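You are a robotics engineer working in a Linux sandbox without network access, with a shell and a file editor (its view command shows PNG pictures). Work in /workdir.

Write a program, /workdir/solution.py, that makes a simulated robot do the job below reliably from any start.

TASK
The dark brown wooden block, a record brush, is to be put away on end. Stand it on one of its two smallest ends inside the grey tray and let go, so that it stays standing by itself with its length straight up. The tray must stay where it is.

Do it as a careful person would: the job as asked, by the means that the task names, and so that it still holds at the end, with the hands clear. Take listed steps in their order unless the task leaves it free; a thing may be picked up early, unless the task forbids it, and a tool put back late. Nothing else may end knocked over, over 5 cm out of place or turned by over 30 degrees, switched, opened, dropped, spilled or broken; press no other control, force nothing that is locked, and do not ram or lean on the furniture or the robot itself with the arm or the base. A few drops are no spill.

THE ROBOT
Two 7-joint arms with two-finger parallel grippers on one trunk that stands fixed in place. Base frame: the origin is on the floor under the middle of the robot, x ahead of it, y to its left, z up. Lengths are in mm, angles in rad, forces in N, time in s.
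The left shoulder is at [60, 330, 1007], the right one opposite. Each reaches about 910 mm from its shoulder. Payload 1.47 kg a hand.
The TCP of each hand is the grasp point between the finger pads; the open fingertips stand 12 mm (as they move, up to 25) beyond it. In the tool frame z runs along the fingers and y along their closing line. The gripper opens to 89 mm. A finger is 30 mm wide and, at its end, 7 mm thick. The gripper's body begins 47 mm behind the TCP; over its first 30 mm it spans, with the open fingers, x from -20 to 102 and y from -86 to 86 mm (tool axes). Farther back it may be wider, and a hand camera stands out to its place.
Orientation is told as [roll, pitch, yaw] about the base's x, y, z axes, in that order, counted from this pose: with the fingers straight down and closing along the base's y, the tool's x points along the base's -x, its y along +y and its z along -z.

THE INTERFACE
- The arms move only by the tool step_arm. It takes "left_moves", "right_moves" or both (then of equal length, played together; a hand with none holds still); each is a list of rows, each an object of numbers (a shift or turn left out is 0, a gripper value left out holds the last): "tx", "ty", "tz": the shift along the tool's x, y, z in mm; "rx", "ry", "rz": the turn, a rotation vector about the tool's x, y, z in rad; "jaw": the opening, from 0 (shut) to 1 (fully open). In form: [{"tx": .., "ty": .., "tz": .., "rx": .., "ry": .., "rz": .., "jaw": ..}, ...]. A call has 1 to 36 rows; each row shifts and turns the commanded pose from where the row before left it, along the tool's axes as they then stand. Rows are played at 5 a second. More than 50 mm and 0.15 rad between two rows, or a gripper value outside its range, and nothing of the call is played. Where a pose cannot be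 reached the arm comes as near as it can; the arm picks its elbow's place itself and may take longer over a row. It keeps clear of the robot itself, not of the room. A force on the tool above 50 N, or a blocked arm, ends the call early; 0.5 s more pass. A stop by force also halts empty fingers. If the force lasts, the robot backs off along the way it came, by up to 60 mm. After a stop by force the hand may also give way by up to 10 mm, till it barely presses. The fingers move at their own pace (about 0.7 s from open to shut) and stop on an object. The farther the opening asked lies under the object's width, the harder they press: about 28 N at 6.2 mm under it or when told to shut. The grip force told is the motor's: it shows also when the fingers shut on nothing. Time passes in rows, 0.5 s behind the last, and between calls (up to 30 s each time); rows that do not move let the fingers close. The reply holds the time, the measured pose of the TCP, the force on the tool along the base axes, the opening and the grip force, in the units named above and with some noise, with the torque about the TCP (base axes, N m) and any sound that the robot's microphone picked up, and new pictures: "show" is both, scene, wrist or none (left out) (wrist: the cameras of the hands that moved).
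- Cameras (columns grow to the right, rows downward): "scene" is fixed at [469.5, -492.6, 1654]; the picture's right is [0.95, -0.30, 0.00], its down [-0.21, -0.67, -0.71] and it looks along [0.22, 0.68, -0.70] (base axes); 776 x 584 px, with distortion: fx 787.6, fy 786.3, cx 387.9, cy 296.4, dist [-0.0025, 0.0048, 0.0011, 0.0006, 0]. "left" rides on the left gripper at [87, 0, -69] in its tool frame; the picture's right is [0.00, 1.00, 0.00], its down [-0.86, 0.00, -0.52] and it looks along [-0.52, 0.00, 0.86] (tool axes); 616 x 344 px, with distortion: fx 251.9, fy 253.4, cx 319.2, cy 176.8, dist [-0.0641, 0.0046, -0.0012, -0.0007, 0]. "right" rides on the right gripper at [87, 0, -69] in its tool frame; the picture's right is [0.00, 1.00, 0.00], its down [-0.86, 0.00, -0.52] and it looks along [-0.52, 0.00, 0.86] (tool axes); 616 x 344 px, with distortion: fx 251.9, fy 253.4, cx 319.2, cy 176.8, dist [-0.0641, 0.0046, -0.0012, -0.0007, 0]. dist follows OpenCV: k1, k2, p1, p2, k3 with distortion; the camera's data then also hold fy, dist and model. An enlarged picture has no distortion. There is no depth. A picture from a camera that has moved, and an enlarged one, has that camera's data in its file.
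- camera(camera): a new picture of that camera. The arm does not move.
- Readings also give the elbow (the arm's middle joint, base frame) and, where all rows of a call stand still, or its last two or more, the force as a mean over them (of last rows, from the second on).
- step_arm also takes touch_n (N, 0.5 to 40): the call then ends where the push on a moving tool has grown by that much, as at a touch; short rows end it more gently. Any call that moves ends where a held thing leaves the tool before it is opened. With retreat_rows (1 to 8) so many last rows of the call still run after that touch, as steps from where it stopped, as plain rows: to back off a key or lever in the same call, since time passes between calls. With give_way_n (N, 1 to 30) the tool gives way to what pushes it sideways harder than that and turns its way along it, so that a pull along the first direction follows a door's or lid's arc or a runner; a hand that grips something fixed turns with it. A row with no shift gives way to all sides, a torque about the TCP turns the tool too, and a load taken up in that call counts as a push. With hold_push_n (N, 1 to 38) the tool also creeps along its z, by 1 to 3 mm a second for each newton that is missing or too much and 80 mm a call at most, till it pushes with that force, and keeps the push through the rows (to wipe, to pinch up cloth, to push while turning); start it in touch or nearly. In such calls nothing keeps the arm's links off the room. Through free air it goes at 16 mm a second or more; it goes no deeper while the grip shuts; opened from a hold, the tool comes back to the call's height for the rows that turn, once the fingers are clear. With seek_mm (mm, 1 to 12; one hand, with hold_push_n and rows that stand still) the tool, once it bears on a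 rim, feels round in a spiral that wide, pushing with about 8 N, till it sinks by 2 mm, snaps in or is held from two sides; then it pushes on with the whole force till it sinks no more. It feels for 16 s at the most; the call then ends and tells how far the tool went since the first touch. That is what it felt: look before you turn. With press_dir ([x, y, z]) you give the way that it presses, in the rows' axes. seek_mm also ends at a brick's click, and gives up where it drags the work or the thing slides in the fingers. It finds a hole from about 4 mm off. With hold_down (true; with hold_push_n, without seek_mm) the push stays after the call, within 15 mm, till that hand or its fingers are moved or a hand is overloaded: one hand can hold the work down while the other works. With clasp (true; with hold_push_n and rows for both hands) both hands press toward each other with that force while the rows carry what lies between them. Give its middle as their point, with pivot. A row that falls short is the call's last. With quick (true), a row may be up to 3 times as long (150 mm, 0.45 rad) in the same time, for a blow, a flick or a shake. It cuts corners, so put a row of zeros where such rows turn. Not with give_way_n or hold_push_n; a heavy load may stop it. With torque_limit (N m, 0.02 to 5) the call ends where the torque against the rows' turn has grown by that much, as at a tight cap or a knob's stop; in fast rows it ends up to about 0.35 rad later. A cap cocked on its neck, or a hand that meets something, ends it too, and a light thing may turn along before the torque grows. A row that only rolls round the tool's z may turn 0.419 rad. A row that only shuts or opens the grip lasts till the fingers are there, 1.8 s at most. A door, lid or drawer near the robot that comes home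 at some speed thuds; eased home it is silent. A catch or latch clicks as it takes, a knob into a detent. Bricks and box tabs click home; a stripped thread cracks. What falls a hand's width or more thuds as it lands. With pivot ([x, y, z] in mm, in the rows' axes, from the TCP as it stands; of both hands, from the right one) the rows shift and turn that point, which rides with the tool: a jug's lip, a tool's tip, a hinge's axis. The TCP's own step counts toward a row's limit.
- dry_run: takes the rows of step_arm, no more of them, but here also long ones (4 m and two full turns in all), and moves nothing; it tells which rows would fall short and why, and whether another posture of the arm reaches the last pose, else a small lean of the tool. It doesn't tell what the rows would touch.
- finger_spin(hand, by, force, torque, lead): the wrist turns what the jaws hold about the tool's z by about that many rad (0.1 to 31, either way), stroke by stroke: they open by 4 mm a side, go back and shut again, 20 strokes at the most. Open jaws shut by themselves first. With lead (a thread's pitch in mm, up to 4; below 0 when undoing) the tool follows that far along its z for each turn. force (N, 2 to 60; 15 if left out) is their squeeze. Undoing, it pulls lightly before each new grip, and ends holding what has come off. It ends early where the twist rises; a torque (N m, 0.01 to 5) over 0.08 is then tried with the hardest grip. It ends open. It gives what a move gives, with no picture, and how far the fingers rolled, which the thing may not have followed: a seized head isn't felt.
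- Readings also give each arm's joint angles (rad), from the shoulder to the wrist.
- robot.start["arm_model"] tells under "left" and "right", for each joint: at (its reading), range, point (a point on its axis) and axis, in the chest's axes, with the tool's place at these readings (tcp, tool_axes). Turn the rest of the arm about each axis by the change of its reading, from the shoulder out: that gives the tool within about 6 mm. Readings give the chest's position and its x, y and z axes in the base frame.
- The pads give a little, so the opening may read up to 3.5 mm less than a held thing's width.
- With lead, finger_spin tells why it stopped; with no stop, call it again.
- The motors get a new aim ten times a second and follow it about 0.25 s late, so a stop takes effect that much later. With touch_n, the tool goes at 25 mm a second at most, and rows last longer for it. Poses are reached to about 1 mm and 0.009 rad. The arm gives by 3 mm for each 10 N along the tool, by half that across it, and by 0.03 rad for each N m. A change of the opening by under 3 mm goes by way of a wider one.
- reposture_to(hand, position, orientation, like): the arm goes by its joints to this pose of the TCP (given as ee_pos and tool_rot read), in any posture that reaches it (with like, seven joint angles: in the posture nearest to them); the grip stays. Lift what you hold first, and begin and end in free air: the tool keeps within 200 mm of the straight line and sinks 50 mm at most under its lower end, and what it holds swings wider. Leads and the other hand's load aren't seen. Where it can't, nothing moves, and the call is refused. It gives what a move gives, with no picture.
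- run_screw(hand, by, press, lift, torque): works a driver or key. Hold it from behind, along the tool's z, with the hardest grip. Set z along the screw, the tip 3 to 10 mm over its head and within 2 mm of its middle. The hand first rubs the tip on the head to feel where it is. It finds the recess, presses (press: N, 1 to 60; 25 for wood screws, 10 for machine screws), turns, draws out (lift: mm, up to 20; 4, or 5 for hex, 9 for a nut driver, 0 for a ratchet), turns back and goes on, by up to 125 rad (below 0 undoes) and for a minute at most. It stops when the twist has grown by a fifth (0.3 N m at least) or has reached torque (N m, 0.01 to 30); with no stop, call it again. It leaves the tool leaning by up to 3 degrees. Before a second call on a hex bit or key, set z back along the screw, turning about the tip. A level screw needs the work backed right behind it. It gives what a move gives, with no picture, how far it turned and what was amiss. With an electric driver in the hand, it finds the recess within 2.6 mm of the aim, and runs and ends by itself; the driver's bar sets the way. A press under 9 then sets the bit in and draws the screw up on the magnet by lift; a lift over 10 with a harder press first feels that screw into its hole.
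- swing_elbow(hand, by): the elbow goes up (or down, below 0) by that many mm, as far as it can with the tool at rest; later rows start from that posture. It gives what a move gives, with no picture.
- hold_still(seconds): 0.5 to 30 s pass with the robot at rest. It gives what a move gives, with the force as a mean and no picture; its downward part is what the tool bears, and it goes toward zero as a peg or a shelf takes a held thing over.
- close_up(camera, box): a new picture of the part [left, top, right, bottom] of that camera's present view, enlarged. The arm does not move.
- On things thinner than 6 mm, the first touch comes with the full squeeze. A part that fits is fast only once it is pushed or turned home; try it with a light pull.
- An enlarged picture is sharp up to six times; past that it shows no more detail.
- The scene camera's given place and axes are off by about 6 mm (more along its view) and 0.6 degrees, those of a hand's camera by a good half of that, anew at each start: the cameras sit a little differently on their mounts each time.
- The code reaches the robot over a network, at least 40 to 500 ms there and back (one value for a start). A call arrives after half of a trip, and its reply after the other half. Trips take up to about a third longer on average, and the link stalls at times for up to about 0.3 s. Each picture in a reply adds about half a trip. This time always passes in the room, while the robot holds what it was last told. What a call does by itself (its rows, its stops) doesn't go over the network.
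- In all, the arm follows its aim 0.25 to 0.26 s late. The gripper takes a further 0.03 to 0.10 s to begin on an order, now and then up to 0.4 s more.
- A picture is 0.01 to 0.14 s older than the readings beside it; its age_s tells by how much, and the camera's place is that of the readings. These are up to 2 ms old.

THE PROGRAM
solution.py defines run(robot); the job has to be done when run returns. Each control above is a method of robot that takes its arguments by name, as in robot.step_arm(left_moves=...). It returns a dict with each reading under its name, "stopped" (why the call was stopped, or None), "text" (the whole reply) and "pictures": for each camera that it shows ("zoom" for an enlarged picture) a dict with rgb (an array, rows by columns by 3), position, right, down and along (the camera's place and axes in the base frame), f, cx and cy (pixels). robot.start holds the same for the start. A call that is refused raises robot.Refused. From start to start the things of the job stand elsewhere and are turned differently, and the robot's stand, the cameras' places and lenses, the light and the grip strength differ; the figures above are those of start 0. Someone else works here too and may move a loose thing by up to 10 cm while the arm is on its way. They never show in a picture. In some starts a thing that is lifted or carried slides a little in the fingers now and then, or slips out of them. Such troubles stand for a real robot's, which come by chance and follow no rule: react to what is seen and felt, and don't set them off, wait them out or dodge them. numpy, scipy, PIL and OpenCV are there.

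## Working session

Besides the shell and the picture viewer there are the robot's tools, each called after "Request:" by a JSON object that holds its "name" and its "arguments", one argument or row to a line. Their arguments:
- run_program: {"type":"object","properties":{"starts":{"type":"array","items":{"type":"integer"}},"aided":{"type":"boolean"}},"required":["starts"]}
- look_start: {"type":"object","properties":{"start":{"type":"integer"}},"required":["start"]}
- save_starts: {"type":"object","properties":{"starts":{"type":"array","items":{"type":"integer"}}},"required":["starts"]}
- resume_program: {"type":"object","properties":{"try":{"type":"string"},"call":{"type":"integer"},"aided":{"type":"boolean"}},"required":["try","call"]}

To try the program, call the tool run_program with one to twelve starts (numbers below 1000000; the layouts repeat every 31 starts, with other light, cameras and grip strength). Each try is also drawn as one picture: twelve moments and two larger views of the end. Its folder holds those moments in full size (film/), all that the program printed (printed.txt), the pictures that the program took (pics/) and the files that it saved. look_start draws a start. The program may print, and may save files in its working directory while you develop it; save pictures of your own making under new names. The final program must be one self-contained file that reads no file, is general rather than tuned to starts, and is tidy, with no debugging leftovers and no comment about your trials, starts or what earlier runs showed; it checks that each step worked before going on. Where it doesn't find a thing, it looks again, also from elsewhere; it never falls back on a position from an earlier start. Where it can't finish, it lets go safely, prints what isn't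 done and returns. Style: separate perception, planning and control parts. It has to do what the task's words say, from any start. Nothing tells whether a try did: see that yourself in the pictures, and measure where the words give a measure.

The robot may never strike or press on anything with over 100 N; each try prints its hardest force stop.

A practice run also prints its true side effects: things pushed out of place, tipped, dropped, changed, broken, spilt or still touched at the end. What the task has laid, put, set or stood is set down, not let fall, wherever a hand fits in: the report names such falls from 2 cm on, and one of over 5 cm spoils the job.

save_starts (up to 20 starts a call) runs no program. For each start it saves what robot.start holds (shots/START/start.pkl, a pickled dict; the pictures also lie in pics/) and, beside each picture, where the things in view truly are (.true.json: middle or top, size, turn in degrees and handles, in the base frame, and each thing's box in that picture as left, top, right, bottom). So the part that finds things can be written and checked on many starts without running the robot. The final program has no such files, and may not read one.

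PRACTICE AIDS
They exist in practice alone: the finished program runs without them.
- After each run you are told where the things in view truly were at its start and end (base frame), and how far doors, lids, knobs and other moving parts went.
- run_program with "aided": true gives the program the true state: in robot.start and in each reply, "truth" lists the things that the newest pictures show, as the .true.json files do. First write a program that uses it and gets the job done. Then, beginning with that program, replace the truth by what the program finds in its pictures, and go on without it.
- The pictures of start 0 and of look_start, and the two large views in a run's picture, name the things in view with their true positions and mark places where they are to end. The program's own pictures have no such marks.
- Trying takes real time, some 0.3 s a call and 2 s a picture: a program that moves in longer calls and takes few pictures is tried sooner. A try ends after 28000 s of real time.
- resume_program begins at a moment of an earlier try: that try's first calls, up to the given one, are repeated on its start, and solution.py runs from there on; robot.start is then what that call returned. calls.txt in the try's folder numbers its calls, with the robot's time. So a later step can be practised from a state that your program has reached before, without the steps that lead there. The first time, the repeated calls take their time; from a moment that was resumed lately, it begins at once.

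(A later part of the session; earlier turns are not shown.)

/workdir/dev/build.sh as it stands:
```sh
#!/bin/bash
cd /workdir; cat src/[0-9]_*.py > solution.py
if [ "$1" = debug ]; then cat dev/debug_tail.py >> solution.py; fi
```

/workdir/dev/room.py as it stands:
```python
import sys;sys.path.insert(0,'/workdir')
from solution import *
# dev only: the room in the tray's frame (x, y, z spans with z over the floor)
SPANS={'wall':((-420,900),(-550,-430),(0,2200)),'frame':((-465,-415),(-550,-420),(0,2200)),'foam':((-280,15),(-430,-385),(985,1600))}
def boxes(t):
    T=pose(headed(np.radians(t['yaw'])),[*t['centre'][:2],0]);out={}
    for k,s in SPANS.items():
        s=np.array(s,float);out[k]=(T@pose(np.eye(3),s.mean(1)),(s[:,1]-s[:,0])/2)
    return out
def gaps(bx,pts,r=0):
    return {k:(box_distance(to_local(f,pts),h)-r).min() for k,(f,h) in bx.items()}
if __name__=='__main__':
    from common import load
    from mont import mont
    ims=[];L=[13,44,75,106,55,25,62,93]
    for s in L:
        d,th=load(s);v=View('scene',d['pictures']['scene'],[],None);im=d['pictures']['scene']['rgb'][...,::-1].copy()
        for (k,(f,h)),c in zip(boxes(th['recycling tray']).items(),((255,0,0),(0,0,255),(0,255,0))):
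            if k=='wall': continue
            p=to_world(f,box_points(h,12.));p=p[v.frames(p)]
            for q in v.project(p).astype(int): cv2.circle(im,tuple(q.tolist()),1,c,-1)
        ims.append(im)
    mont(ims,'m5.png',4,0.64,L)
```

Request:
{"name": "run_program", "arguments": {
  "starts": [136,137,138,139,140,141,142,168,199,230,261,292]
}}

```text
start 136: the program ran to its end; ended at 271 s after 157 calls; force stops 0; side effects: none; picture: runs/029_start136/film.png
truly, at the start (base frame, mm): record brush middle [846.0, -77.0, 866.0], turned 104.0 degrees; recycling tray middle [686.0, 120.0, 865.0], turned 45.0 degrees; stapler arm middle [524.0, 225.0, 891.0], turned to -0.0 degrees (shut 0.0, open 9.0); stapler middle [523.0, 226.0, 866.0], turned -45.0 degrees; tape dispenser middle [375.0, 375.0, 886.0], turned -45.0 degrees; ink pad middle [262.0, 474.0, 856.0], turned -45.0 degrees
truly, at the end (base frame, mm): record brush middle [682.0, 120.0, 906.0], turned 106.0 degrees; recycling tray middle [686.0, 120.0, 865.0], turned 45.0 degrees; stapler arm middle [524.0, 225.0, 891.0], turned to -0.0 degrees (shut 0.0, open 9.0); stapler middle [523.0, 226.0, 866.0], turned -45.0 degrees; cash box right latch middle [631.0, 429.0, 907.0], turned to 0.2 degrees (shut 0.0, open 100.0); tape dispenser middle [375.0, 375.0, 886.0], turned -45.0 degrees
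truly, parts that move: stapler arm turns from 0 (shut) to 9 (open) degrees: -0 at the start, -0 to -0 on the way, -0 at the end; cash box lid turns from 0 (shut) to 100 (open) degrees: -0.2 at the start, -0.2 to -0.2 on the way, -0.2 at the end; cash box left latch turns from 0 (shut) to 100 (open) degrees: 0.2 at the start, 0.2 to 0.2 on the way, 0.2 at the end; cash box right latch turns from 0 (shut) to 100 (open) degrees: 0.2 at the start, 0.2 to 0.2 on the way, 0.2 at the end
Trying again: a move was stopped in row 14 (left hand): the held thing left the tool; the commanded pose is now the measured one
Done: the brush stands on end in the tray.

start 137: the program ran to its end; ended at 66 s after 31 calls; force stops 0; side effects: none; picture: runs/029_start137/film.png
truly, at the start (base frame, mm): record brush middle [684.0, -296.0, 866.0], turned -13.0 degrees; recycling tray middle [670.0, 0.0, 865.0], turned 0.0 degrees
truly, at the end (base frame, mm): record brush middle [673.0, 1.0, 906.0], turned -168.0 degrees; recycling tray middle [670.0, 0.0, 865.0], turned 0.0 degrees; stapler arm middle [630.0, 189.0, 891.0], turned to -0.0 degrees (shut 0.0, open 9.0); stapler middle [630.0, 190.0, 866.0], turned -90.0 degrees; cash box right latch middle [849.0, 257.0, 907.0], turned to 0.2 degrees (shut 0.0, open 100.0)
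truly, parts that move: stapler arm turns from 0 (shut) to 9 (open) degrees: -0 at the start, -0 to -0 on the way, -0 at the end; cash box right latch turns from 0 (shut) to 100 (open) degrees: 0.2 at the start, 0.2 to 0.2 on the way, 0.2 at the end; cash box lid turns from 0 (shut) to 100 (open) degrees: -0.2 at the start, -0.2 to -0.2 on the way, -0.2 at the end; cash box left latch turns from 0 (shut) to 100 (open) degrees: 0.2 at the start, 0.2 to 0.2 on the way, 0.2 at the end
Done: the brush stands on end in the tray.

start 138: the program ran to its end; ended at 81 s after 46 calls; force stops 0; side effects: none; picture: runs/029_start138/film.png
truly, at the start (base frame, mm): record brush middle [806.0, 1.0, 866.0], turned -156.0 degrees; recycling tray middle [651.0, 155.0, 865.0], turned 45.0 degrees; stapler arm middle [489.0, 261.0, 891.0], turned to -0.0 degrees (shut 0.0, open 9.0); stapler middle [488.0, 262.0, 866.0], turned -45.0 degrees; tape dispenser middle [339.0, 410.0, 886.0], turned -45.0 degrees; cash box right latch middle [595.0, 464.0, 907.0], turned to 0.2 degrees (shut 0.0, open 100.0); cash box left latch middle [493.0, 567.0, 907.0], turned to 0.2 degrees (shut 0.0, open 100.0); ink pad middle [226.0, 509.0, 856.0], turned -45.0 degrees; cash box lid middle [607.0, 579.0, 928.0], turned to -0.2 degrees (shut 0.0, open 100.0)
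truly, at the end (base frame, mm): record brush middle [652.0, 153.0, 906.0], turned 79.0 degrees; recycling tray middle [651.0, 155.0, 865.0], turned 45.0 degrees; stapler arm middle [489.0, 261.0, 891.0], turned to -0.0 degrees (shut 0.0, open 9.0); stapler middle [488.0, 262.0, 866.0], turned -45.0 degrees; tape dispenser middle [339.0, 410.0, 886.0], turned -45.0 degrees; cash box right latch middle [595.0, 464.0, 907.0], turned to 0.2 degrees (shut 0.0, open 100.0); cash box left latch middle [493.0, 567.0, 907.0], turned to 0.2 degrees (shut 0.0, open 100.0); ink pad middle [226.0, 509.0, 856.0], turned -45.0 degrees; cash box lid middle [607.0, 579.0, 928.0], turned to -0.2 degrees (shut 0.0, open 100.0)
truly, parts that move: stapler arm turns from 0 (shut) to 9 (open) degrees: -0 at the start, -0 to -0 on the way, -0 at the end; cash box right latch turns from 0 (shut) to 100 (open) degrees: 0.2 at the start, 0.2 to 0.2 on the way, 0.2 at the end; cash box left latch turns from 0 (shut) to 100 (open) degrees: 0.2 at the start, 0.2 to 0.2 on the way, 0.2 at the end; cash box lid turns from 0 (shut) to 100 (open) degrees: -0.2 at the start, -0.2 to -0.2 on the way, -0.2 at the end
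Done: the brush stands on end in the tray.

start 139: the program ran to its end; ended at 72 s after 36 calls; force stops 0; side effects: none; picture: runs/029_start139/film.png
truly, at the start (base frame, mm): record brush middle [927.0, 103.0, 866.0], turned -177.0 degrees; recycling tray middle [651.0, 156.0, 865.0], turned 45.0 degrees; stapler arm middle [489.0, 261.0, 891.0], turned to -0.0 degrees (shut 0.0, open 9.0); tape dispenser middle [339.0, 410.0, 886.0], turned -45.0 degrees; stapler middle [488.0, 262.0, 866.0], turned -45.0 degrees; ink pad middle [226.0, 509.0, 856.0], turned -45.0 degrees
truly, at the end (base frame, mm): record brush middle [647.0, 157.0, 906.0], turned -56.0 degrees; recycling tray middle [651.0, 156.0, 865.0], turned 45.0 degrees; stapler arm middle [489.0, 261.0, 891.0], turned to -0.0 degrees (shut 0.0, open 9.0); stapler middle [488.0, 262.0, 866.0], turned -45.0 degrees; cash box right latch middle [595.0, 464.0, 907.0], turned to 0.2 degrees (shut 0.0, open 100.0); tape dispenser middle [339.0, 410.0, 886.0], turned -45.0 degrees; cash box lid middle [607.0, 579.0, 928.0], turned to -0.2 degrees (shut 0.0, open 100.0); cassette box middle [797.0, 432.0, 1354.0], turned -45.0 degrees; cassette box middle [813.0, 422.0, 1354.0], turned -45.0 degrees; cassette box middle [785.0, 447.0, 1354.0], turned -45.0 degrees; cash box left latch middle [493.0, 567.0, 907.0], turned to 0.2 degrees (shut 0.0, open 100.0); cassette box middle [773.0, 462.0, 1354.0], turned -45.0 degrees; cassette box middle [757.0, 473.0, 1354.0], turned -45.0 degrees; cash box middle [595.0, 566.0, 879.0], turned -45.0 degrees
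truly, parts that move: stapler arm turns from 0 (shut) to 9 (open) degrees: -0 at the start, -0 to -0 on the way, -0 at the end; cash box right latch turns from 0 (shut) to 100 (open) degrees: 0.2 at the start, 0.2 to 0.2 on the way, 0.2 at the end; cash box lid turns from 0 (shut) to 100 (open) degrees: -0.2 at the start, -0.2 to -0.2 on the way, -0.2 at the end; cash box left latch turns from 0 (shut) to 100 (open) degrees: 0.2 at the start, 0.2 to 0.2 on the way, 0.2 at the end
Done: the brush stands on end in the tray.

start 140: the program ran to its end; ended at 74 s after 39 calls; force stops 0; side effects: none; picture: runs/029_start140/film.png
truly, at the start (base frame, mm): record brush middle [849.0, 17.0, 866.0], turned -170.0 degrees; recycling tray middle [686.0, 120.0, 865.0], turned 45.0 degrees; stapler arm middle [524.0, 225.0, 891.0], turned to -0.0 degrees (shut 0.0, open 9.0); tape dispenser middle [375.0, 375.0, 886.0], turned -45.0 degrees; stapler middle [523.0, 226.0, 866.0], turned -45.0 degrees; ink pad middle [262.0, 474.0, 856.0], turned -45.0 degrees; cash box right latch middle [631.0, 429.0, 907.0], turned to 0.2 degrees (shut 0.0, open 100.0); cash box left latch middle [528.0, 531.0, 907.0], turned to 0.2 degrees (shut 0.0, open 100.0)
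truly, at the end (base frame, mm): record brush middle [687.0, 120.0, 906.0], turned -39.0 degrees; recycling tray middle [686.0, 120.0, 865.0], turned 45.0 degrees; stapler arm middle [524.0, 225.0, 891.0], turned to -0.0 degrees (shut 0.0, open 9.0); stapler middle [523.0, 226.0, 866.0], turned -45.0 degrees; cash box right latch middle [631.0, 429.0, 907.0], turned to 0.2 degrees (shut 0.0, open 100.0); tape dispenser middle [375.0, 375.0, 886.0], turned -45.0 degrees; cash box lid middle [643.0, 543.0, 928.0], turned to -0.2 degrees (shut 0.0, open 100.0); cash box left latch middle [528.0, 531.0, 907.0], turned to 0.2 degrees (shut 0.0, open 100.0)
truly, parts that move: stapler arm turns from 0 (shut) to 9 (open) degrees: -0 at the start, -0 to -0 on the way, -0 at the end; cash box right latch turns from 0 (shut) to 100 (open) degrees: 0.2 at the start, 0.2 to 0.2 on the way, 0.2 at the end; cash box left latch turns from 0 (shut) to 100 (open) degrees: 0.2 at the start, 0.2 to 0.2 on the way, 0.2 at the end; cash box lid turns from 0 (shut) to 100 (open) degrees: -0.2 at the start, -0.2 to -0.2 on the way, -0.2 at the end
Done: the brush stands on end in the tray.

start 141: the program ran to its end; ended at 75 s after 35 calls; force stops 0; side effects: none; picture: runs/029_start141/film.png
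truly, at the start (base frame, mm): record brush middle [817.0, -15.0, 866.0], turned -85.0 degrees; recycling tray middle [757.0, 120.0, 865.0], turned 45.0 degrees; tape dispenser middle [446.0, 375.0, 886.0], turned -45.0 degrees; stapler arm middle [595.0, 225.0, 891.0], turned to -0.0 degrees (shut 0.0, open 9.0); stapler middle [594.0, 226.0, 866.0], turned -45.0 degrees; ink pad middle [332.0, 474.0, 856.0], turned -45.0 degrees
truly, at the end (base frame, mm): record brush middle [737.0, 106.0, 906.0], turned 44.0 degrees; recycling tray middle [757.0, 120.0, 865.0], turned 45.0 degrees; stapler arm middle [595.0, 225.0, 891.0], turned to -0.0 degrees (shut 0.0, open 9.0); stapler middle [594.0, 226.0, 866.0], turned -45.0 degrees; tape dispenser middle [446.0, 375.0, 886.0], turned -45.0 degrees; ink pad middle [332.0, 474.0, 856.0], turned -45.0 degrees; rubber stamp middle [258.0, 534.0, 882.0], turned -45.0 degrees; cash box right latch middle [701.0, 429.0, 907.0], turned to 0.2 degrees (shut 0.0, open 100.0); cash box left latch middle [599.0, 531.0, 907.0], turned to 0.2 degrees (shut 0.0, open 100.0)
truly, parts that move: stapler arm turns from 0 (shut) to 9 (open) degrees: -0 at the start, -0 to -0 on the way, -0 at the end; cash box left latch turns from 0 (shut) to 100 (open) degrees: 0.2 at the start, 0.2 to 0.2 on the way, 0.2 at the end; cash box right latch turns from 0 (shut) to 100 (open) degrees: 0.2 at the start, 0.2 to 0.2 on the way, 0.2 at the end; cash box lid turns from 0 (shut) to 100 (open) degrees: -0.2 at the start, -0.2 to -0.2 on the way, -0.2 at the end
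Done: the brush stands on end in the tray.

start 142: the program ran to its end; ended at 76 s after 35 calls; force stops 0; side effects: none; picture: runs/029_start142/film.png
truly, at the start (base frame, mm): record brush middle [847.0, 61.0, 866.0], turned -105.0 degrees; recycling tray middle [686.0, 120.0, 865.0], turned 45.0 degrees; stapler arm middle [524.0, 225.0, 891.0], turned to -0.0 degrees (shut 0.0, open 9.0); tape dispenser middle [375.0, 375.0, 886.0], turned -45.0 degrees; stapler middle [523.0, 226.0, 866.0], turned -45.0 degrees; ink pad middle [262.0, 474.0, 856.0], turned -45.0 degrees; cash box right latch middle [631.0, 429.0, 907.0], turned to 0.2 degrees (shut 0.0, open 100.0)
truly, at the end (base frame, mm): record brush middle [685.0, 121.0, 906.0], turned 6.0 degrees; recycling tray middle [686.0, 120.0, 865.0], turned 45.0 degrees; stapler arm middle [524.0, 225.0, 891.0], turned to -0.0 degrees (shut 0.0, open 9.0); stapler middle [523.0, 226.0, 866.0], turned -45.0 degrees; tape dispenser middle [375.0, 375.0, 886.0], turned -45.0 degrees; cash box right latch middle [631.0, 429.0, 907.0], turned to 0.2 degrees (shut 0.0, open 100.0); ink pad middle [262.0, 474.0, 856.0], turned -45.0 degrees; cash box left latch middle [528.0, 531.0, 907.0], turned to 0.2 degrees (shut 0.0, open 100.0); cash box lid middle [643.0, 544.0, 928.0], turned to -0.2 degrees (shut 0.0, open 100.0); postal scale tare button middle [409.0, 629.0, 869.0], slid to -0.0 (shut 0.0, open 2.0)
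truly, parts that move: stapler arm turns from 0 (shut) to 9 (open) degrees: -0 at the start, -0 to -0 on the way, -0 at the end; cash box right latch turns from 0 (shut) to 100 (open) degrees: 0.2 at the start, 0.2 to 0.2 on the way, 0.2 at the end; cash box left latch turns from 0 (shut) to 100 (open) degrees: 0.2 at the start, 0.2 to 0.2 on the way, 0.2 at the end; cash box lid turns from 0 (shut) to 100 (open) degrees: -0.2 at the start, -0.2 to -0.2 on the way, -0.2 at the end; postal scale tare button slides from 0 (shut) to 2 (open) mm: -0 at the start, -0 to -0 on the way, -0 at the end
Done: the brush stands on end in the tray.

start 168: the program ran to its end; ended at 297 s after 116 calls; force stops 0; side effects: none; picture: runs/029_start168/film.png
truly, at the start (base frame, mm): record brush middle [684.0, -296.0, 866.0], turned -13.0 degrees; recycling tray middle [670.0, 0.0, 865.0], turned 0.0 degrees; stapler arm middle [630.0, 189.0, 891.0], turned to -0.0 degrees (shut 0.0, open 9.0); stapler middle [630.0, 190.0, 866.0], turned -90.0 degrees
truly, at the end (base frame, mm): record brush middle [674.0, 0.0, 906.0], turned -168.0 degrees; recycling tray middle [670.0, 0.0, 865.0], turned 0.0 degrees; stapler arm middle [630.0, 189.0, 891.0], turned to -0.0 degrees (shut 0.0, open 9.0); stapler middle [630.0, 190.0, 866.0], turned -90.0 degrees; cash box right latch middle [849.0, 257.0, 907.0], turned to 0.2 degrees (shut 0.0, open 100.0)
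truly, parts that move: stapler arm turns from 0 (shut) to 9 (open) degrees: -0 at the start, -0 to -0 on the way, -0 at the end; cash box right latch turns from 0 (shut) to 100 (open) degrees: 0.2 at the start, 0.2 to 0.2 on the way, 0.2 at the end; cash box lid turns from 0 (shut) to 100 (open) degrees: -0.2 at the start, -0.2 to -0.2 on the way, -0.2 at the end; cash box left latch turns from 0 (shut) to 100 (open) degrees: 0.2 at the start, 0.2 to 0.2 on the way, 0.2 at the end
Trying again: it found no way there; nothing moved
Trying again: the hand did not get round the brush
Done: the brush stands on end in the tray.

start 199: the program ran to its end; ended at 121 s after 54 calls; force stops 0; side effects: none; picture: runs/029_start199/film.png
truly, at the start (base frame, mm): record brush middle [684.0, -296.0, 866.0], turned -13.0 degrees; recycling tray middle [670.0, 0.0, 865.0], turned 0.0 degrees; stapler arm middle [630.0, 189.0, 891.0], turned to -0.0 degrees (shut 0.0, open 9.0); stapler middle [630.0, 190.0, 866.0], turned -90.0 degrees
truly, at the end (base frame, mm): record brush middle [668.0, 4.0, 906.0], turned 11.0 degrees; recycling tray middle [670.0, 0.0, 865.0], turned 0.0 degrees; stapler arm middle [630.0, 189.0, 891.0], turned to -0.0 degrees (shut 0.0, open 9.0); stapler middle [630.0, 190.0, 866.0], turned -90.0 degrees; cash box right latch middle [849.0, 257.0, 907.0], turned to 0.2 degrees (shut 0.0, open 100.0); tape dispenser middle [630.0, 400.0, 886.0], turned -90.0 degrees
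truly, parts that move: stapler arm turns from 0 (shut) to 9 (open) degrees: -0 at the start, -0 to -0 on the way, -0 at the end; cash box right latch turns from 0 (shut) to 100 (open) degrees: 0.2 at the start, 0.2 to 0.2 on the way, 0.2 at the end; cash box lid turns from 0 (shut) to 100 (open) degrees: -0.2 at the start, -0.2 to -0.2 on the way, -0.2 at the end; cash box left latch turns from 0 (shut) to 100 (open) degrees: 0.2 at the start, 0.2 to 0.2 on the way, 0.2 at the end
Trying again: a move was stopped in row 12 (left hand): the held thing left the tool; the commanded pose is now the measured one
Done: the brush stands on end in the tray.

start 230: the program ran to its end; ended at 126 s after 62 calls; force stops 0; side effects: none; picture: runs/029_start230/film.png
truly, at the start (base frame, mm): record brush middle [684.0, -296.0, 866.0], turned -13.0 degrees; recycling tray middle [670.0, 0.0, 865.0], turned 0.0 degrees; stapler arm middle [630.0, 189.0, 891.0], turned to -0.0 degrees (shut 0.0, open 9.0); stapler middle [630.0, 190.0, 866.0], turned -90.0 degrees; dry cabinet middle [700.0, -810.0, 947.0], turned 0.0 degrees
truly, at the end (base frame, mm): record brush middle [670.0, 0.0, 906.0], turned 132.0 degrees; recycling tray middle [670.0, 0.0, 865.0], turned 0.0 degrees; stapler arm middle [630.0, 189.0, 891.0], turned to -0.0 degrees (shut 0.0, open 9.0); stapler middle [630.0, 190.0, 866.0], turned -90.0 degrees; cash box lid middle [939.0, 330.0, 928.0], turned to -0.2 degrees (shut 0.0, open 100.0); dry cabinet middle [700.0, -810.0, 947.0], turned 0.0 degrees
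truly, parts that move: stapler arm turns from 0 (shut) to 9 (open) degrees: -0 at the start, -0 to -0 on the way, -0 at the end; cash box lid turns from 0 (shut) to 100 (open) degrees: -0.2 at the start, -0.2 to -0.2 on the way, -0.2 at the end
Trying again: a move was stopped in row 8 (left hand): the held thing left the tool; the commanded pose is now the measured one
Done: the brush stands on end in the tray.

start 261: the program ran to its end; ended at 89 s after 43 calls; force stops 0; side effects: none; picture: runs/029_start261/film.png
truly, at the start (base frame, mm): record brush middle [684.0, -296.0, 866.0], turned -13.0 degrees; recycling tray middle [670.0, 0.0, 865.0], turned 0.0 degrees; stapler arm middle [630.0, 189.0, 891.0], turned to -0.0 degrees (shut 0.0, open 9.0); stapler middle [630.0, 190.0, 866.0], turned -90.0 degrees
truly, at the end (base frame, mm): record brush middle [668.0, 3.0, 906.0], turned 122.0 degrees; recycling tray middle [670.0, 0.0, 865.0], turned 0.0 degrees; stapler arm middle [630.0, 189.0, 891.0], turned to -0.0 degrees (shut 0.0, open 9.0); stapler middle [630.0, 190.0, 866.0], turned -90.0 degrees; cash box right latch middle [849.0, 257.0, 907.0], turned to 0.2 degrees (shut 0.0, open 100.0); tape dispenser middle [630.0, 400.0, 886.0], turned -90.0 degrees; cash box lid middle [939.0, 330.0, 928.0], turned to -0.2 degrees (shut 0.0, open 100.0); cash box left latch middle [849.0, 403.0, 907.0], turned to 0.2 degrees (shut 0.0, open 100.0)
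truly, parts that move: stapler arm turns from 0 (shut) to 9 (open) degrees: -0 at the start, -0 to -0 on the way, -0 at the end; cash box right latch turns from 0 (shut) to 100 (open) degrees: 0.2 at the start, 0.2 to 0.2 on the way, 0.2 at the end; cash box lid turns from 0 (shut) to 100 (open) degrees: -0.2 at the start, -0.2 to -0.2 on the way, -0.2 at the end; cash box left latch turns from 0 (shut) to 100 (open) degrees: 0.2 at the start, 0.2 to 0.2 on the way, 0.2 at the end
Done: the brush stands on end in the tray.

start 292: the program ran to its end; ended at 82 s after 34 calls; force stops 0; side effects: none; picture: runs/029_start292/film.png
truly, at the start (base frame, mm): record brush middle [684.0, -296.0, 866.0], turned -13.0 degrees; recycling tray middle [670.0, 0.0, 865.0], turned 0.0 degrees; stapler arm middle [630.0, 189.0, 891.0], turned to -0.0 degrees (shut 0.0, open 9.0); stapler middle [630.0, 190.0, 866.0], turned -90.0 degrees
truly, at the end (base frame, mm): record brush middle [670.0, 2.0, 906.0], turned -168.0 degrees; recycling tray middle [670.0, 0.0, 865.0], turned 0.0 degrees; stapler arm middle [630.0, 189.0, 891.0], turned to -0.0 degrees (shut 0.0, open 9.0); stapler middle [630.0, 190.0, 866.0], turned -90.0 degrees; cash box right latch middle [849.0, 257.0, 907.0], turned to 0.2 degrees (shut 0.0, open 100.0)
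truly, parts that move: stapler arm turns from 0 (shut) to 9 (open) degrees: -0 at the start, -0 to -0 on the way, -0 at the end; cash box right latch turns from 0 (shut) to 100 (open) degrees: 0.2 at the start, 0.2 to 0.2 on the way, 0.2 at the end; cash box lid turns from 0 (shut) to 100 (open) degrees: -0.2 at the start, -0.2 to -0.2 on the way, -0.2 at the end; cash box left latch turns from 0 (shut) to 100 (open) degrees: 0.2 at the start, 0.2 to 0.2 on the way, 0.2 at the end
Done: the brush stands on end in the tray.
```

```bash
cd /workdir && cut -c1-170 runs/029_start168/calls.txt | head -130
```

```text
1 18.0 s reposture_to
2 19.4 s step_arm
3 19.6 s camera
4 20.0 s camera
5 25.6 s camera
6 26.0 s camera
7 34.8 s reposture_to
8 36.2 s step_arm
9 36.4 s camera
10 36.8 s camera
11 45.0 s reposture_to
12 46.3 s step_arm
13 46.6 s camera
14 47.0 s camera
15 54.8 s reposture_to
16 56.2 s step_arm
17 56.4 s camera
18 56.8 s camera
19 65.5 s reposture_to
20 66.9 s step_arm
21 67.1 s camera
22 67.5 s camera
23 75.8 s reposture_to
24 77.1 s step_arm
25 77.4 s camera
26 77.8 s camera
27 85.3 s reposture_to
28 86.7 s step_arm
29 86.9 s camera
30 87.3 s camera
31 94.6 s reposture_to
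32 96.0 s step_arm
33 96.2 s camera
34 96.6 s camera
35 104.2 s reposture_to
36 105.5 s step_arm
37 105.7 s camera
38 106.1 s camera
39 114.0 s reposture_to
40 115.3 s step_arm
41 115.5 s camera
42 116.0 s camera
43 124.5 s reposture_to
44 125.8 s step_arm
45 126.1 s camera
46 126.5 s camera
47 133.9 s reposture_to
48 135.2 s step_arm
49 135.5 s camera
50 135.8 s camera
51 146.2 s reposture_to
52 147.6 s step_arm
53 147.8 s camera
54 148.2 s camera
55 151.8 s camera
56 152.2 s camera
57 162.1 s reposture_to
58 163.4 s step_arm
59 163.7 s camera
60 164.0 s camera
61 173.3 s reposture_to
62 174.7 s step_arm
63 174.9 s camera
64 175.3 s camera
65 184.0 s reposture_to
66 185.4 s step_arm
67 185.6 s camera
68 186.0 s camera
69 195.3 s reposture_to
70 196.7 s step_arm
71 196.9 s camera
72 197.3 s camera
73 205.9 s reposture_to
74 207.2 s step_arm
75 207.5 s camera
76 207.9 s camera
77 215.8 s reposture_to
78 217.1 s step_arm
79 217.4 s camera
80 217.8 s camera
81 228.1 s reposture_to
82 229.4 s step_arm
83 229.7 s camera
84 230.1 s camera
85 239.0 s reposture_to
86 240.3 s step_arm
87 240.6 s camera
88 241.0 s camera
89 252.5 s step_arm
90 253.9 s step_arm
91 254.1 s camera
92 255.8 s step_arm
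93 257.1 s step_arm
94 261.1 s step_arm
95 262.5 s step_arm
96 262.7 s camera
97 267.3 s step_arm
98 268.0 s dry_run
99 269.5 s step_arm
100 269.8 s camera
101 270.1 s camera
102 270.7 s close_up
103 278.9 s step_arm
104 280.0 s step_arm
105 280.3 s camera
106 280.7 s camera
107 281.3 s close_up
108 286.1 s step_arm
109 289.4 s step_arm
110 289.7 s camera
111 290.1 s close_up
112 292.9 s step_arm
113 296.4 s step_arm
114 296.6 s camera
115 297.0 s camera
```

View /workdir/runs/029_start168/film.png

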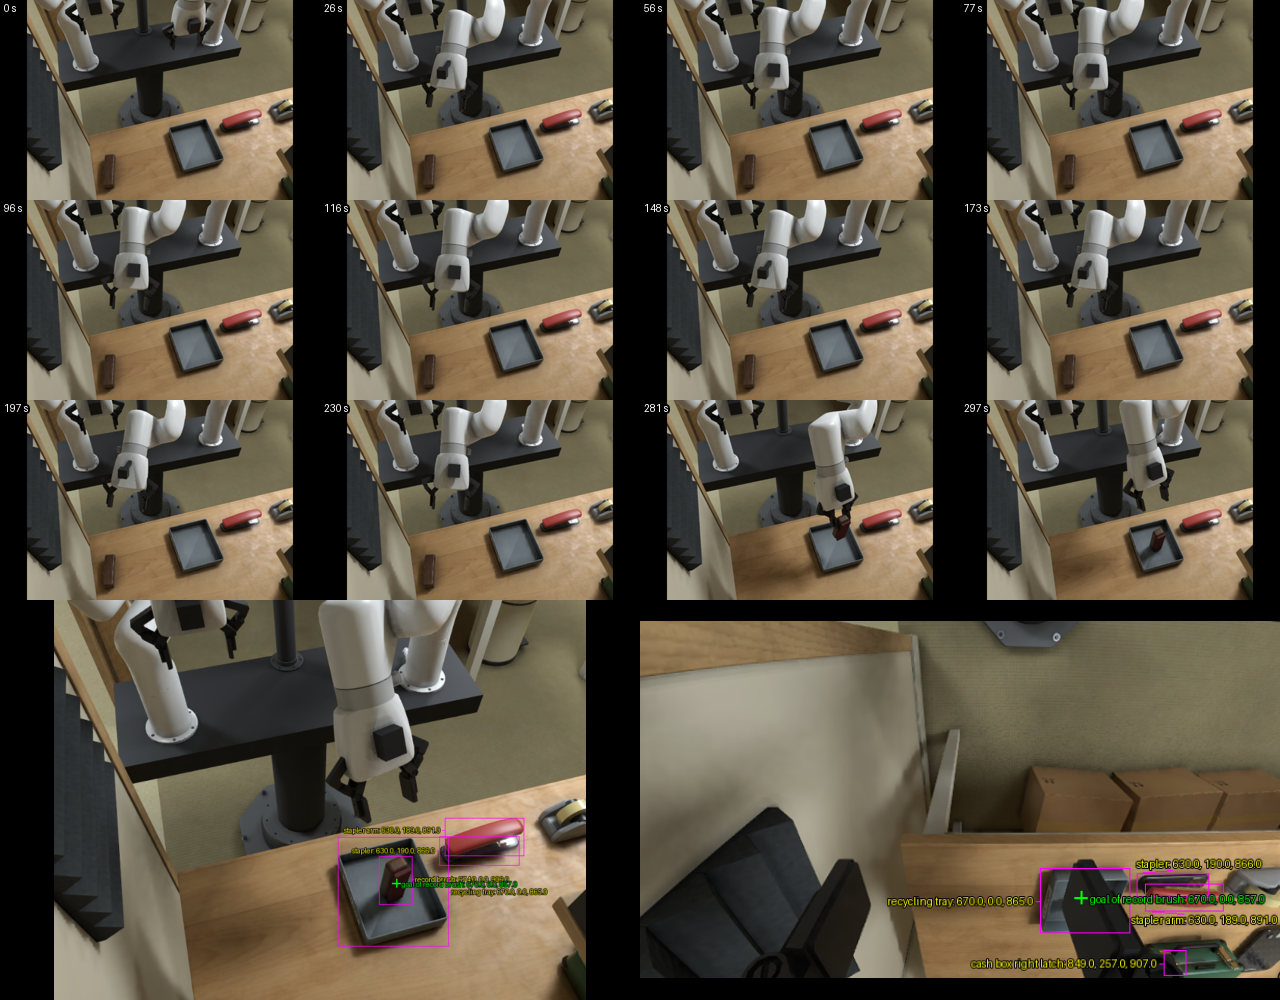

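```bash
cd /workdir && cp solution.py solution_029.py && cp -r src src_029 && cat dev/debug_tail.py && cat dev/t52.py && cat dev/show.sh && ls dev | tr '\n' ' ' && cut -c1-100 runs/029_start136/calls.txt | awk '{printf "%s:%s:%s ", $1,$2,$4} END {print ""}'
```

```text
# ---- dev only ----
_run = run
def run(robot):
    import pickle, time, traceback
    np.set_printoptions(precision=1, suppress=True, linewidth=200)
    LOG = [("start", {}, robot.start)]
    state = {"truth": robot.start.get("truth")}
    LINES = []
    def say(t): LINES.append(t)
    def count(): return sum(l[0] != "note" for l in LOG) - 1
    class Spy:
        start = robot.start; Refused = robot.Refused
        def __getattr__(self, name):
            f = getattr(robot, name)
            def g(**k):
                r = f(**k); LOG.append((name, k, r))
                if r.get("truth"): state["truth"] = r["truth"]
                if r.get("stopped"): say("   #%d %s stopped: %s %s %s" % (count(), name, r["stopped"][:70], r.get("left_force"), r.get("right_force")))
                if name == "dry_run" and "fall short" in r["text"]: say("   dry: " + r["text"][:150])
                return r
            return g
    spy = Spy()
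    def truth(name):
        t = state["truth"] or []
        if isinstance(t, dict): t = t.get("things", [])
        return next((x for x in t if x["name"] == name), None)
    def tell(B):
        if B is None: return "None"
        t = truth("record brush"); yaw = np.degrees(np.arctan2(B[1, 0], B[0, 0])); el = np.degrees(np.arcsin(np.clip(B[2, 0], -1, 1)))
        s = "%s yaw %.0f el %.1f" % (B[:3, 3], yaw, el)
        if t: s += " | err %s yaw %.1f truetilt %s" % (B[:3, 3] - t["centre"], (yaw - t["yaw"] + 90) % 180 - 90, t.get("tilt"))
        return s
    def wrap(cls, name, after, before=None):
        f = getattr(cls, name)
        def g(self, *a, **k):
            if before: before(self)
            t0 = time.process_time(); r = f(self, *a, **k)
            LOG.append(("note", name, {kk: getattr(job[0], kk) for kk in ("brush", "hold", "hand")} | {"tray": job[0].eyes.tray, "offsets": {c: o.copy() for c, o in job[0].eyes.offsets.items()}} if job else {}))
            say("#%d %s (%.1fs): %s" % (count(), name, time.process_time() - t0, after(self, r, *a, **k))); return r
        setattr(cls, name, g); undo.append((cls, name, f))
    undo = []; job = []
    f0 = Job.__init__
    def init(self, r): f0(self, r); job.append(self)
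    Job.__init__ = init; undo.append((Job, "__init__", f0))
    def trayerr(self):
        t = truth("recycling tray"); T = self.eyes.tray
        return " tray %s" % (T[:3, 3] - t["centre"] if t else T[:3, 3])
    def holdtxt(H):
        if H is None: return "None"
        T = np.linalg.inv(H); return "d %.1f h %.1f sl %.1f" % (T[0, 3] + 52, T[2, 3] + 16, np.degrees(np.arctan2(-T[2, 2], T[0, 2])))
    wrap(Job, "survey", lambda s, r: tell(s.brush) + trayerr(s))
    wrap(Job, "find_brush", lambda s, r, **k: tell(s.brush) + trayerr(s))
    wrap(Job, "search", lambda s, r: tell(s.brush) + trayerr(s))
    wrap(Job, "hold_has_changed", lambda s, r, *a: "%s [%s] w %.1f " % (r, state.pop("ax", "-"), s.body.opening(s.hand)) + holdtxt(s.hold) + " " + tell(s.body.tool(s.hand) @ s.hold) + trayerr(s))
    G = globals(); ax0 = G["brush_axis"]
    def ax(view, brush):
        a = ax0(view, brush); j = job[0]; Rr = (j.body.tool(j.hand) @ j.hold)[:3, :3]
        ang = lambda v: np.degrees(np.arctan2((v @ Rr)[2], (v @ Rr)[0]))
        state["ax"] = "rough %.1f axis %s" % (ang(brush[:3, 0]), "None" if a is None else "%.1f" % ang(a)); return a
    G["brush_axis"] = ax
    wrap(Job, "straddle", lambda s, r, g: "%s z %.1f q %s" % (r, s.body.tool(s.hand)[2, 3], s.body.joints(s.hand)))
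    wrap(Job, "lower", lambda s, r: "%s %s" % (r, tell(s.body.tool(s.hand) @ s.hold)))
    wrap(Job, "choose_carry", lambda s, r: "upright %s " % r.upright + "goal %s head %.0f slack %.0f z %s" % (r.goal[:3, 3], np.degrees(np.arctan2(r.goal[1, 2], r.goal[0, 2])), s.arms[s.hand].slack(r.goal), r.path[[0, -1], 2, 3]))
    def gtxt(s, g, B, *a):
        if g is None: return "None"
        sk = np.degrees(np.arccos(min(1, abs((g.tool @ g.hold)[:3, 0] @ B[:3, 0]))))
        return "%s %s area %.0f skew %.0f open %.0f slack %.0f gap %.1f" % (g.hand, holdtxt(g.hold), pad_contact(g.hold), sk, g.opening, s.arms[g.hand].slack(g.tool), s.room(to_world(g.tool, hand_points(g.opening))).min())
    wrap(Planner, "grasp", gtxt)
    wrap(Planner, "drag", lambda s, g, *a: "None" if g is None else "%s tool %s slant %.0f draw %s slack %.0f" % (g.hand, g.tool[:3, 3], -np.degrees(np.arcsin(g.tool[2, 2])), g.draw, s.arms[g.hand].slack(g.tool)))
    wrap(Job, "drag", lambda s, r, g: tell(s.brush) + trayerr(s))
    if 'SABOTAGE' in G: G['SABOTAGE'](undo, job, say)
    try:
        _run(spy)
    except Exception:
        say(traceback.format_exc()); print(traceback.format_exc()[-600:])
    finally:
        for c, n, f in undo[::-1]: setattr(c, n, f)
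        G["brush_axis"] = ax0
        pickle.dump(LOG, open("log.pkl", "wb"))
        open("trace.txt", "w").write("\n".join(LINES) + "\n")
import sys,time,pickle,glob;sys.path.insert(0,'/workdir')
from solution import *
from room import boxes,gaps
from t3 import start
np.set_printoptions(precision=0,suppress=True,linewidth=250)
P=None
for s in map(int,sys.argv[1:]):
    d,th,eyes,V,B=start(s);bx=boxes(th['recycling tray'])
    if P is None: P=Planner(eyes.arms,eyes,dict.fromkeys(HANDS,0))
    P.arms,P.eyes=eyes.arms,eyes
    hands=[v.camera for v in V if v.camera in HANDS and not P.cramped(v.camera)]
    g=P.grasp(B,hands,None,tool_pose(d,'left'))
    if g is None: print(s,hands,'NONE');continue
    arm=eyes.arms[g.hand];o=HANDS[g.hand=='left'];om,orad=eyes.arms[o].spheres(np.array([d[o+'_joint angles']]));oh=to_world(tool_pose(d,o),hand_points(89.))
    t0=time.time();lo,q=P.lookout(g.hand,g.tool[:3,3],g.tool[:3,:3]);t0=time.time()-t0
    def clear(q):
        tool=arm.forward(q[None])[0][0];m,r=arm.spheres(q[None]);hp=to_world(tool,hand_points(g.opening))
        room=min(*gaps(bx,m[0],r).values(),*gaps(bx,hp).values())
        a=np.r_[m[0],hp[::7]];ar=np.r_[r,np.zeros(len(hp[::7]))];b=np.r_[om[0],oh[::7]];br=np.r_[orad,np.zeros(len(oh[::7]))]
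        return round(room),(round((np.linalg.norm(a[:,None]-b,axis=2)-ar[:,None]-br).min()) if o not in hands else '')
    W=P._carries(g.hand,g.tool,g.joints,g.hold,*P._standing_places(g.hand))
    cc=''
    if W:
        qq,m=arm.follow(np.array([[*W[0].path,W[0].goal]]),g.joints);c=[clear(x) for x in qq[0]];cc=(min(x[0] for x in c),min(x[1] for x in c))
    off=(lo[:3,3]-g.tool[:3,3])@headed(bearing(arm.shoulder,g.tool[:3,3]))
    sk = np.degrees(np.arccos(min(1, abs((g.tool @ g.hold)[:3, 0] @ B[:3, 0]))))
    print(s%31,s,''.join(h[0] for h in hands),g.hand,'skew %.0f'%sk,'look',off[:2],clear(q),P.can_glide(g,lo,q,B),'grasp',clear(g.joints),'carry',cc,'%.1fs'%t0,flush=True)
#!/bin/bash
# show.sh RUNPREFIX starts...
r=$1; shift; for s in "$@"; do echo "== $s"; grep -v "${SKIP:-XXXX}" /workdir/runs/${r}_start$s/trace.txt | sed 's/([0-9.]*s)//; s/step_arm stopped: stopped in//; s/truetilt/tt/; s/hold_has_changed/hold/; s/ q \[.*//; s/  */ /g' | grep -v "force on the tool changed" | cut -c1-${W:-175}; done
a.txt a1.py a2.py a3.py a4.py a5.py a6.py a7.py a8.py b.txt build.sh cols.npz common.py debug_tail.py labels.py m0.png m1.png m2.png m3.png m4.png m5.png mont.py probe2.py replay.py room.py sab.sh sabotage.py show.sh t1.py t10.py t11.py t12.py t13.py t14.py t15.py t16.py t17.py t18.py t19.py t19b.py t2.py t20.py t21.py t22.py t23.py t24.py t3.py t30.py t31.py t32.py t33.py t34.py t35.py t36.py t37.py t38.py t39.py t4.py t40.py t41.py t42.py t43.py t44.py t45.py t46.py t47.py t48.py t49.py t5.py t50.py t51.py t52.py t53.py t6.py t7.py t8.py t9.py 1:12.9:reposture_to 2:14.1:step_arm 3:17.1:reposture_to 4:18.3:step_arm 5:18.4:camera 6:18.6:camera 7:18.8:camera 8:32.6:step_arm 9:33.8:step_arm 10:33.9:camera 11:35.5:step_arm 12:36.8:step_arm 13:40.6:step_arm 14:41.8:step_arm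 15:41.9:camera 16:46.3:step_arm 17:47.1:dry_run 18:48.5:step_arm 19:48.6:camera 20:48.8:camera 21:49.2:close_up 22:52.7:step_arm 23:56.1:step_arm 24:56.2:camera 25:56.4:camera 26:56.6:camera 27:65.6:step_arm 28:67.8:reposture_to 29:69.0:step_arm 30:69.1:camera 31:69.3:camera 32:69.5:camera 33:79.5:step_arm 34:80.7:step_arm 35:80.8:camera 36:82.1:step_arm 37:83.3:step_arm 38:87.2:step_arm 39:88.4:step_arm 40:88.5:camera 41:92.7:step_arm 42:93.1:dry_run 43:94.3:step_arm 44:94.5:camera 45:94.7:camera 46:95.0:close_up 47:95.5:dry_run 48:96.7:step_arm 49:96.8:camera 50:97.0:camera 51:97.7:close_up 52:102.5:step_arm 53:102.6:camera 54:102.8:camera 55:103.1:close_up 56:104.3:step_arm 57:108.5:step_arm 58:108.6:camera 59:108.8:close_up 60:111.4:step_arm 61:114.6:step_arm 62:114.7:camera 63:115.0:camera 64:115.1:camera 65:119.3:step_arm 66:123.5:step_arm 67:124.7:step_arm 68:124.8:camera 69:126.3:step_arm 70:127.5:step_arm 71:131.3:step_arm 72:132.6:step_arm 73:132.7:camera 74:137.4:step_arm 75:138.2:dry_run 76:140.2:step_arm 77:140.3:camera 78:140.5:camera 79:141.0:close_up 80:149.0:step_arm 81:150.0:step_arm 82:150.1:camera 83:150.3:camera 84:150.7:close_up 85:151.3:dry_run 86:155.9:step_arm 87:156.0:camera 88:156.2:camera 89:156.6:close_up 90:161.3:step_arm 91:161.4:camera 92:161.7:camera 93:161.9:camera 94:165.1:close_up 95:165.6:dry_run 96:166.8:step_arm 97:166.9:camera 98:167.1:camera 99:167.5:camera 100:170.4:close_up 101:175.2:step_arm 102:175.3:camera 103:175.5:camera 104:175.8:camera 105:179.1:close_up 106:180.9:step_arm 107:181.1:camera 108:181.3:camera 109:181.5:camera 110:184.8:close_up 111:187.4:step_arm 112:190.8:step_arm 113:190.9:camera 114:191.1:camera 115:191.3:camera 116:203.0:camera 117:203.2:camera 118:203.4:camera 119:215.8:step_arm 120:220.4:step_arm 121:221.6:step_arm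 122:221.7:camera 123:222.0:camera 124:222.2:camera 125:226.9:step_arm 126:228.1:step_arm 127:231.7:step_arm 128:232.9:step_arm 129:233.1:camera 130:235.6:step_arm 131:235.8:camera 132:238.4:step_arm 133:239.7:step_arm 134:239.8:camera 135:241.8:step_arm 136:243.0:step_arm 137:246.8:step_arm 138:248.1:step_arm 139:248.2:camera 140:252.9:step_arm 141:253.4:dry_run 142:254.6:step_arm 143:254.7:camera 144:254.9:camera 145:255.3:close_up 146:260.0:step_arm 147:260.1:camera 148:260.3:camera 149:260.8:close_up 150:264.3:step_arm 151:264.4:camera 152:264.7:close_up 153:267.7:step_arm 154:270.9:step_arm 155:271.0:camera 156:271.2:camera 157:271.4:camera 
```

View /workdir/runs/029_start136/film.png

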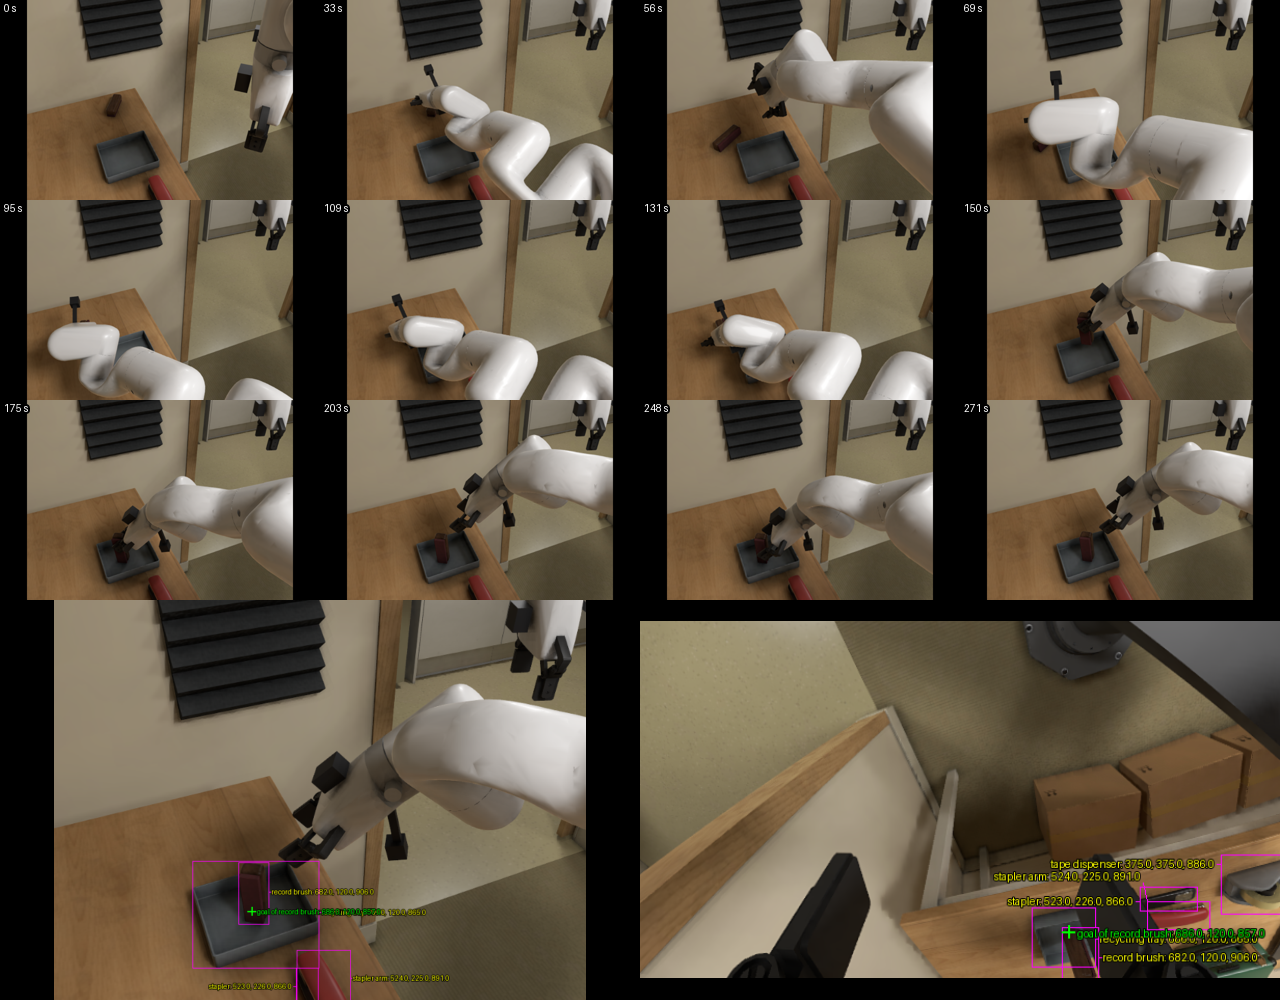

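```bash
cd /workdir && ls runs/029_start136 runs/029_start136/pics | tr '\n' ' ' | cut -c1-3000; echo; cat runs/029_start136/pics/$(ls runs/029_start136/pics | grep json | tail -1); cat dev/replay.py dev/mont.py; dev/build.sh debug
```

```text
runs/029_start136: calls.txt film film.png pics printed.txt solution.py  runs/029_start136/pics: 000_left.json 000_left.png 000_right.json 000_right.png 000_scene.json 000_scene.png 007_scene.json 007_scene.png 008_left.json 008_left.png 009_right.json 009_right.png 013_left.json 013_left.png 019_left.json 019_left.png 024_left.json 024_left.png 025_scene.json 025_scene.png 026_zoom.json 026_zoom.png 030_scene.json 030_scene.png 031_left.json 031_left.png 032_right.json 032_right.png 037_scene.json 037_scene.png 038_left.json 038_left.png 039_right.json 039_right.png 043_left.json 043_left.png 049_left.json 049_left.png 054_left.json 054_left.png 055_scene.json 055_scene.png 056_zoom.json 056_zoom.png 059_left.json 059_left.png 060_scene.json 060_scene.png 061_zoom.json 061_zoom.png 064_left.json 064_left.png 065_scene.json 065_scene.png 066_zoom.json 066_zoom.png 070_left.json 070_left.png 071_zoom.json 071_zoom.png 075_scene.json 075_scene.png 076_left.json 076_left.png 077_right.json 077_right.png 082_left.json 082_left.png 088_left.json 088_left.png 093_left.json 093_left.png 094_scene.json 094_scene.png 095_zoom.json 095_zoom.png 099_left.json 099_left.png 100_scene.json 100_scene.png 101_zoom.json 101_zoom.png 104_left.json 104_left.png 105_scene.json 105_scene.png 106_zoom.json 106_zoom.png 108_left.json 108_left.png 109_scene.json 109_scene.png 110_right.json 110_right.png 111_zoom.json 111_zoom.png 114_left.json 114_left.png 115_scene.json 115_scene.png 116_right.json 116_right.png 117_zoom.json 117_zoom.png 119_left.json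 119_left.png 120_scene.json 120_scene.png 121_right.json 121_right.png 122_zoom.json 122_zoom.png 124_left.json 124_left.png 125_scene.json 125_scene.png 126_right.json 126_right.png 127_zoom.json 127_zoom.png 130_scene.json 130_scene.png 131_left.json 131_left.png 132_right.json 132_right.png 133_scene.json 133_scene.png 134_left.json 134_left.png 135_right.json 135_right.png 140_left.json 140_left.png 141_scene.json 141_scene.png 142_right.json 142_right.png 147_left.json 147_left.png 150_left.json 150_left.png 153_left.json 153_left.png 158_left.json 158_left.png 163_left.json 163_left.png 164_scene.json 164_scene.png 165_zoom.json 165_zoom.png 167_left.json 167_left.png 168_scene.json 168_scene.png 169_zoom.json 169_zoom.png 171_left.json 171_left.png 172_zoom.json 172_zoom.png 175_scene.json 175_scene.png 176_left.json 176_left.png 177_right.json 177_right.png 

{"position": [298.7, -313.2, 1199.3], "right": [-0.4429, 0.8966, -0.0012], "down": [0.767, 0.3795, 0.5175], "along": [0.4644, 0.2283, -0.8557], "f": 251.9, "cx": 319.2, "cy": 176.8, "fy": 253.4, "dist": [-0.0641, 0.0046, -0.0012, -0.0007, 0], "model": "radial", "age_s": 0.031}import sys,pickle,glob;sys.path.insert(0,'/workdir')
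from solution import *
from mont import mont
np.set_printoptions(precision=1,suppress=True,linewidth=200)
def truth_of(r,name):
    t=r.get('truth') or []
    if isinstance(t,dict): t=t.get('things',[])
    return next((x for x in t if x['name']==name),None)
def replay(run):
    """yields (call no, view, readings, note-after, reply)"""
    L=pickle.load(open(sorted(glob.glob(f'/workdir/runs/{run}*/log.pkl'),key=len)[0],'rb'))
    st=L[0][2];eyes=Eyes({h:ArmModel(st,h) for h in HANDS});eyes.locate_tray(eyes.views(st['pictures'],st));R=dict(st);n=-1;out=[]
    for i,(name,k,r) in enumerate(L):
        if name=='note': continue
        n+=1
        if name!='dry_run': R.update(r)
        if r.get("pictures") and name!="close_up":
            note=next(((l[1],l[2]) for l in L[i:] if l[0]=='note'),None)
            for v in eyes.views({(k["camera"] if c=="zoom" else c):p for c,p in r["pictures"].items()},R): out.append((n,v,dict(R),note,r))
    return eyes,out,L
def draw(v,items,z=2):
    im=cv2.resize(v.rgb.astype('u1')[...,::-1],None,fx=z,fy=z,interpolation=cv2.INTER_CUBIC)
    for shape,T,col in items:
        if T is None: continue
        p,_=outline(v,shape,T,120);w=to_world(T,p)
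        for q in v.project(w)[v.frames(w)]: cv2.circle(im,tuple(((q+.5)*z-.5).round().astype(int).tolist()),1,col,-1)
    return im
def overlay(v,R,note,z=2):
    s=note[1];items=[(TRAY_SHAPE,s['tray'],(255,255,0))]
    if s['hold'] is not None and note[0]=='measure_hold': items.append((BRUSH_SHAPE,tool_pose(R,s['hand'])@s['hold'],(0,255,0)))
    else: items.append((BRUSH_SHAPE,s['brush'],(0,255,255)))
    if v.camera in HANDS:
        for m,h in hand_boxes(R[v.camera+'_grip_width'])[:2]: items.append((CORNERS*h,tool_pose(R,v.camera)@pose(np.eye(3),m),(255,0,255)))
    return draw(v,items,z)
if __name__=='__main__':
    eyes,out,L=replay(sys.argv[1]);want=list(map(int,sys.argv[2:]))
    sel=[o for o in out if not want or o[0] in want];print(eyes.offsets)
    z=1.5 if len(sel)<=6 else 1
    mont([np.clip(overlay(v,R,note,z)**1.0*1.3,0,255).astype('u1') for n,v,R,note,r in sel],'/workdir/dev/m5.png',2 if len(sel)<=6 else 3,1,[o[0] for o in sel])
import cv2,sys,numpy as np
def mont(files,out,cols,scale,labels=None):
    ims=[]
    for i,f in enumerate(files):
        im=cv2.imread(f) if isinstance(f,str) else f
        im=cv2.resize(im,None,fx=scale,fy=scale,interpolation=cv2.INTER_AREA if scale<1 else cv2.INTER_CUBIC)
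        if labels is not None: cv2.putText(im,str(labels[i]),(5,20),0,0.7,(0,255,255),2)
        ims.append(im)
    h=max(i.shape[0] for i in ims); w=max(i.shape[1] for i in ims)
    rows=(len(ims)+cols-1)//cols
    M=np.zeros((rows*h,cols*w,3),np.uint8)
    for i,im in enumerate(ims):
        M[(i//cols)*h:(i//cols)*h+im.shape[0],(i%cols)*w:(i%cols)*w+im.shape[1]]=im
    cv2.imwrite(out,M)
if __name__=='__main__':
    for k in range(3):
        r=range(k*12,k*12+12)
        mont([f'shots/{s}/pics/000_scene.png' for s in r],f'dev/m{k}.png',4,0.62,list(r))
```

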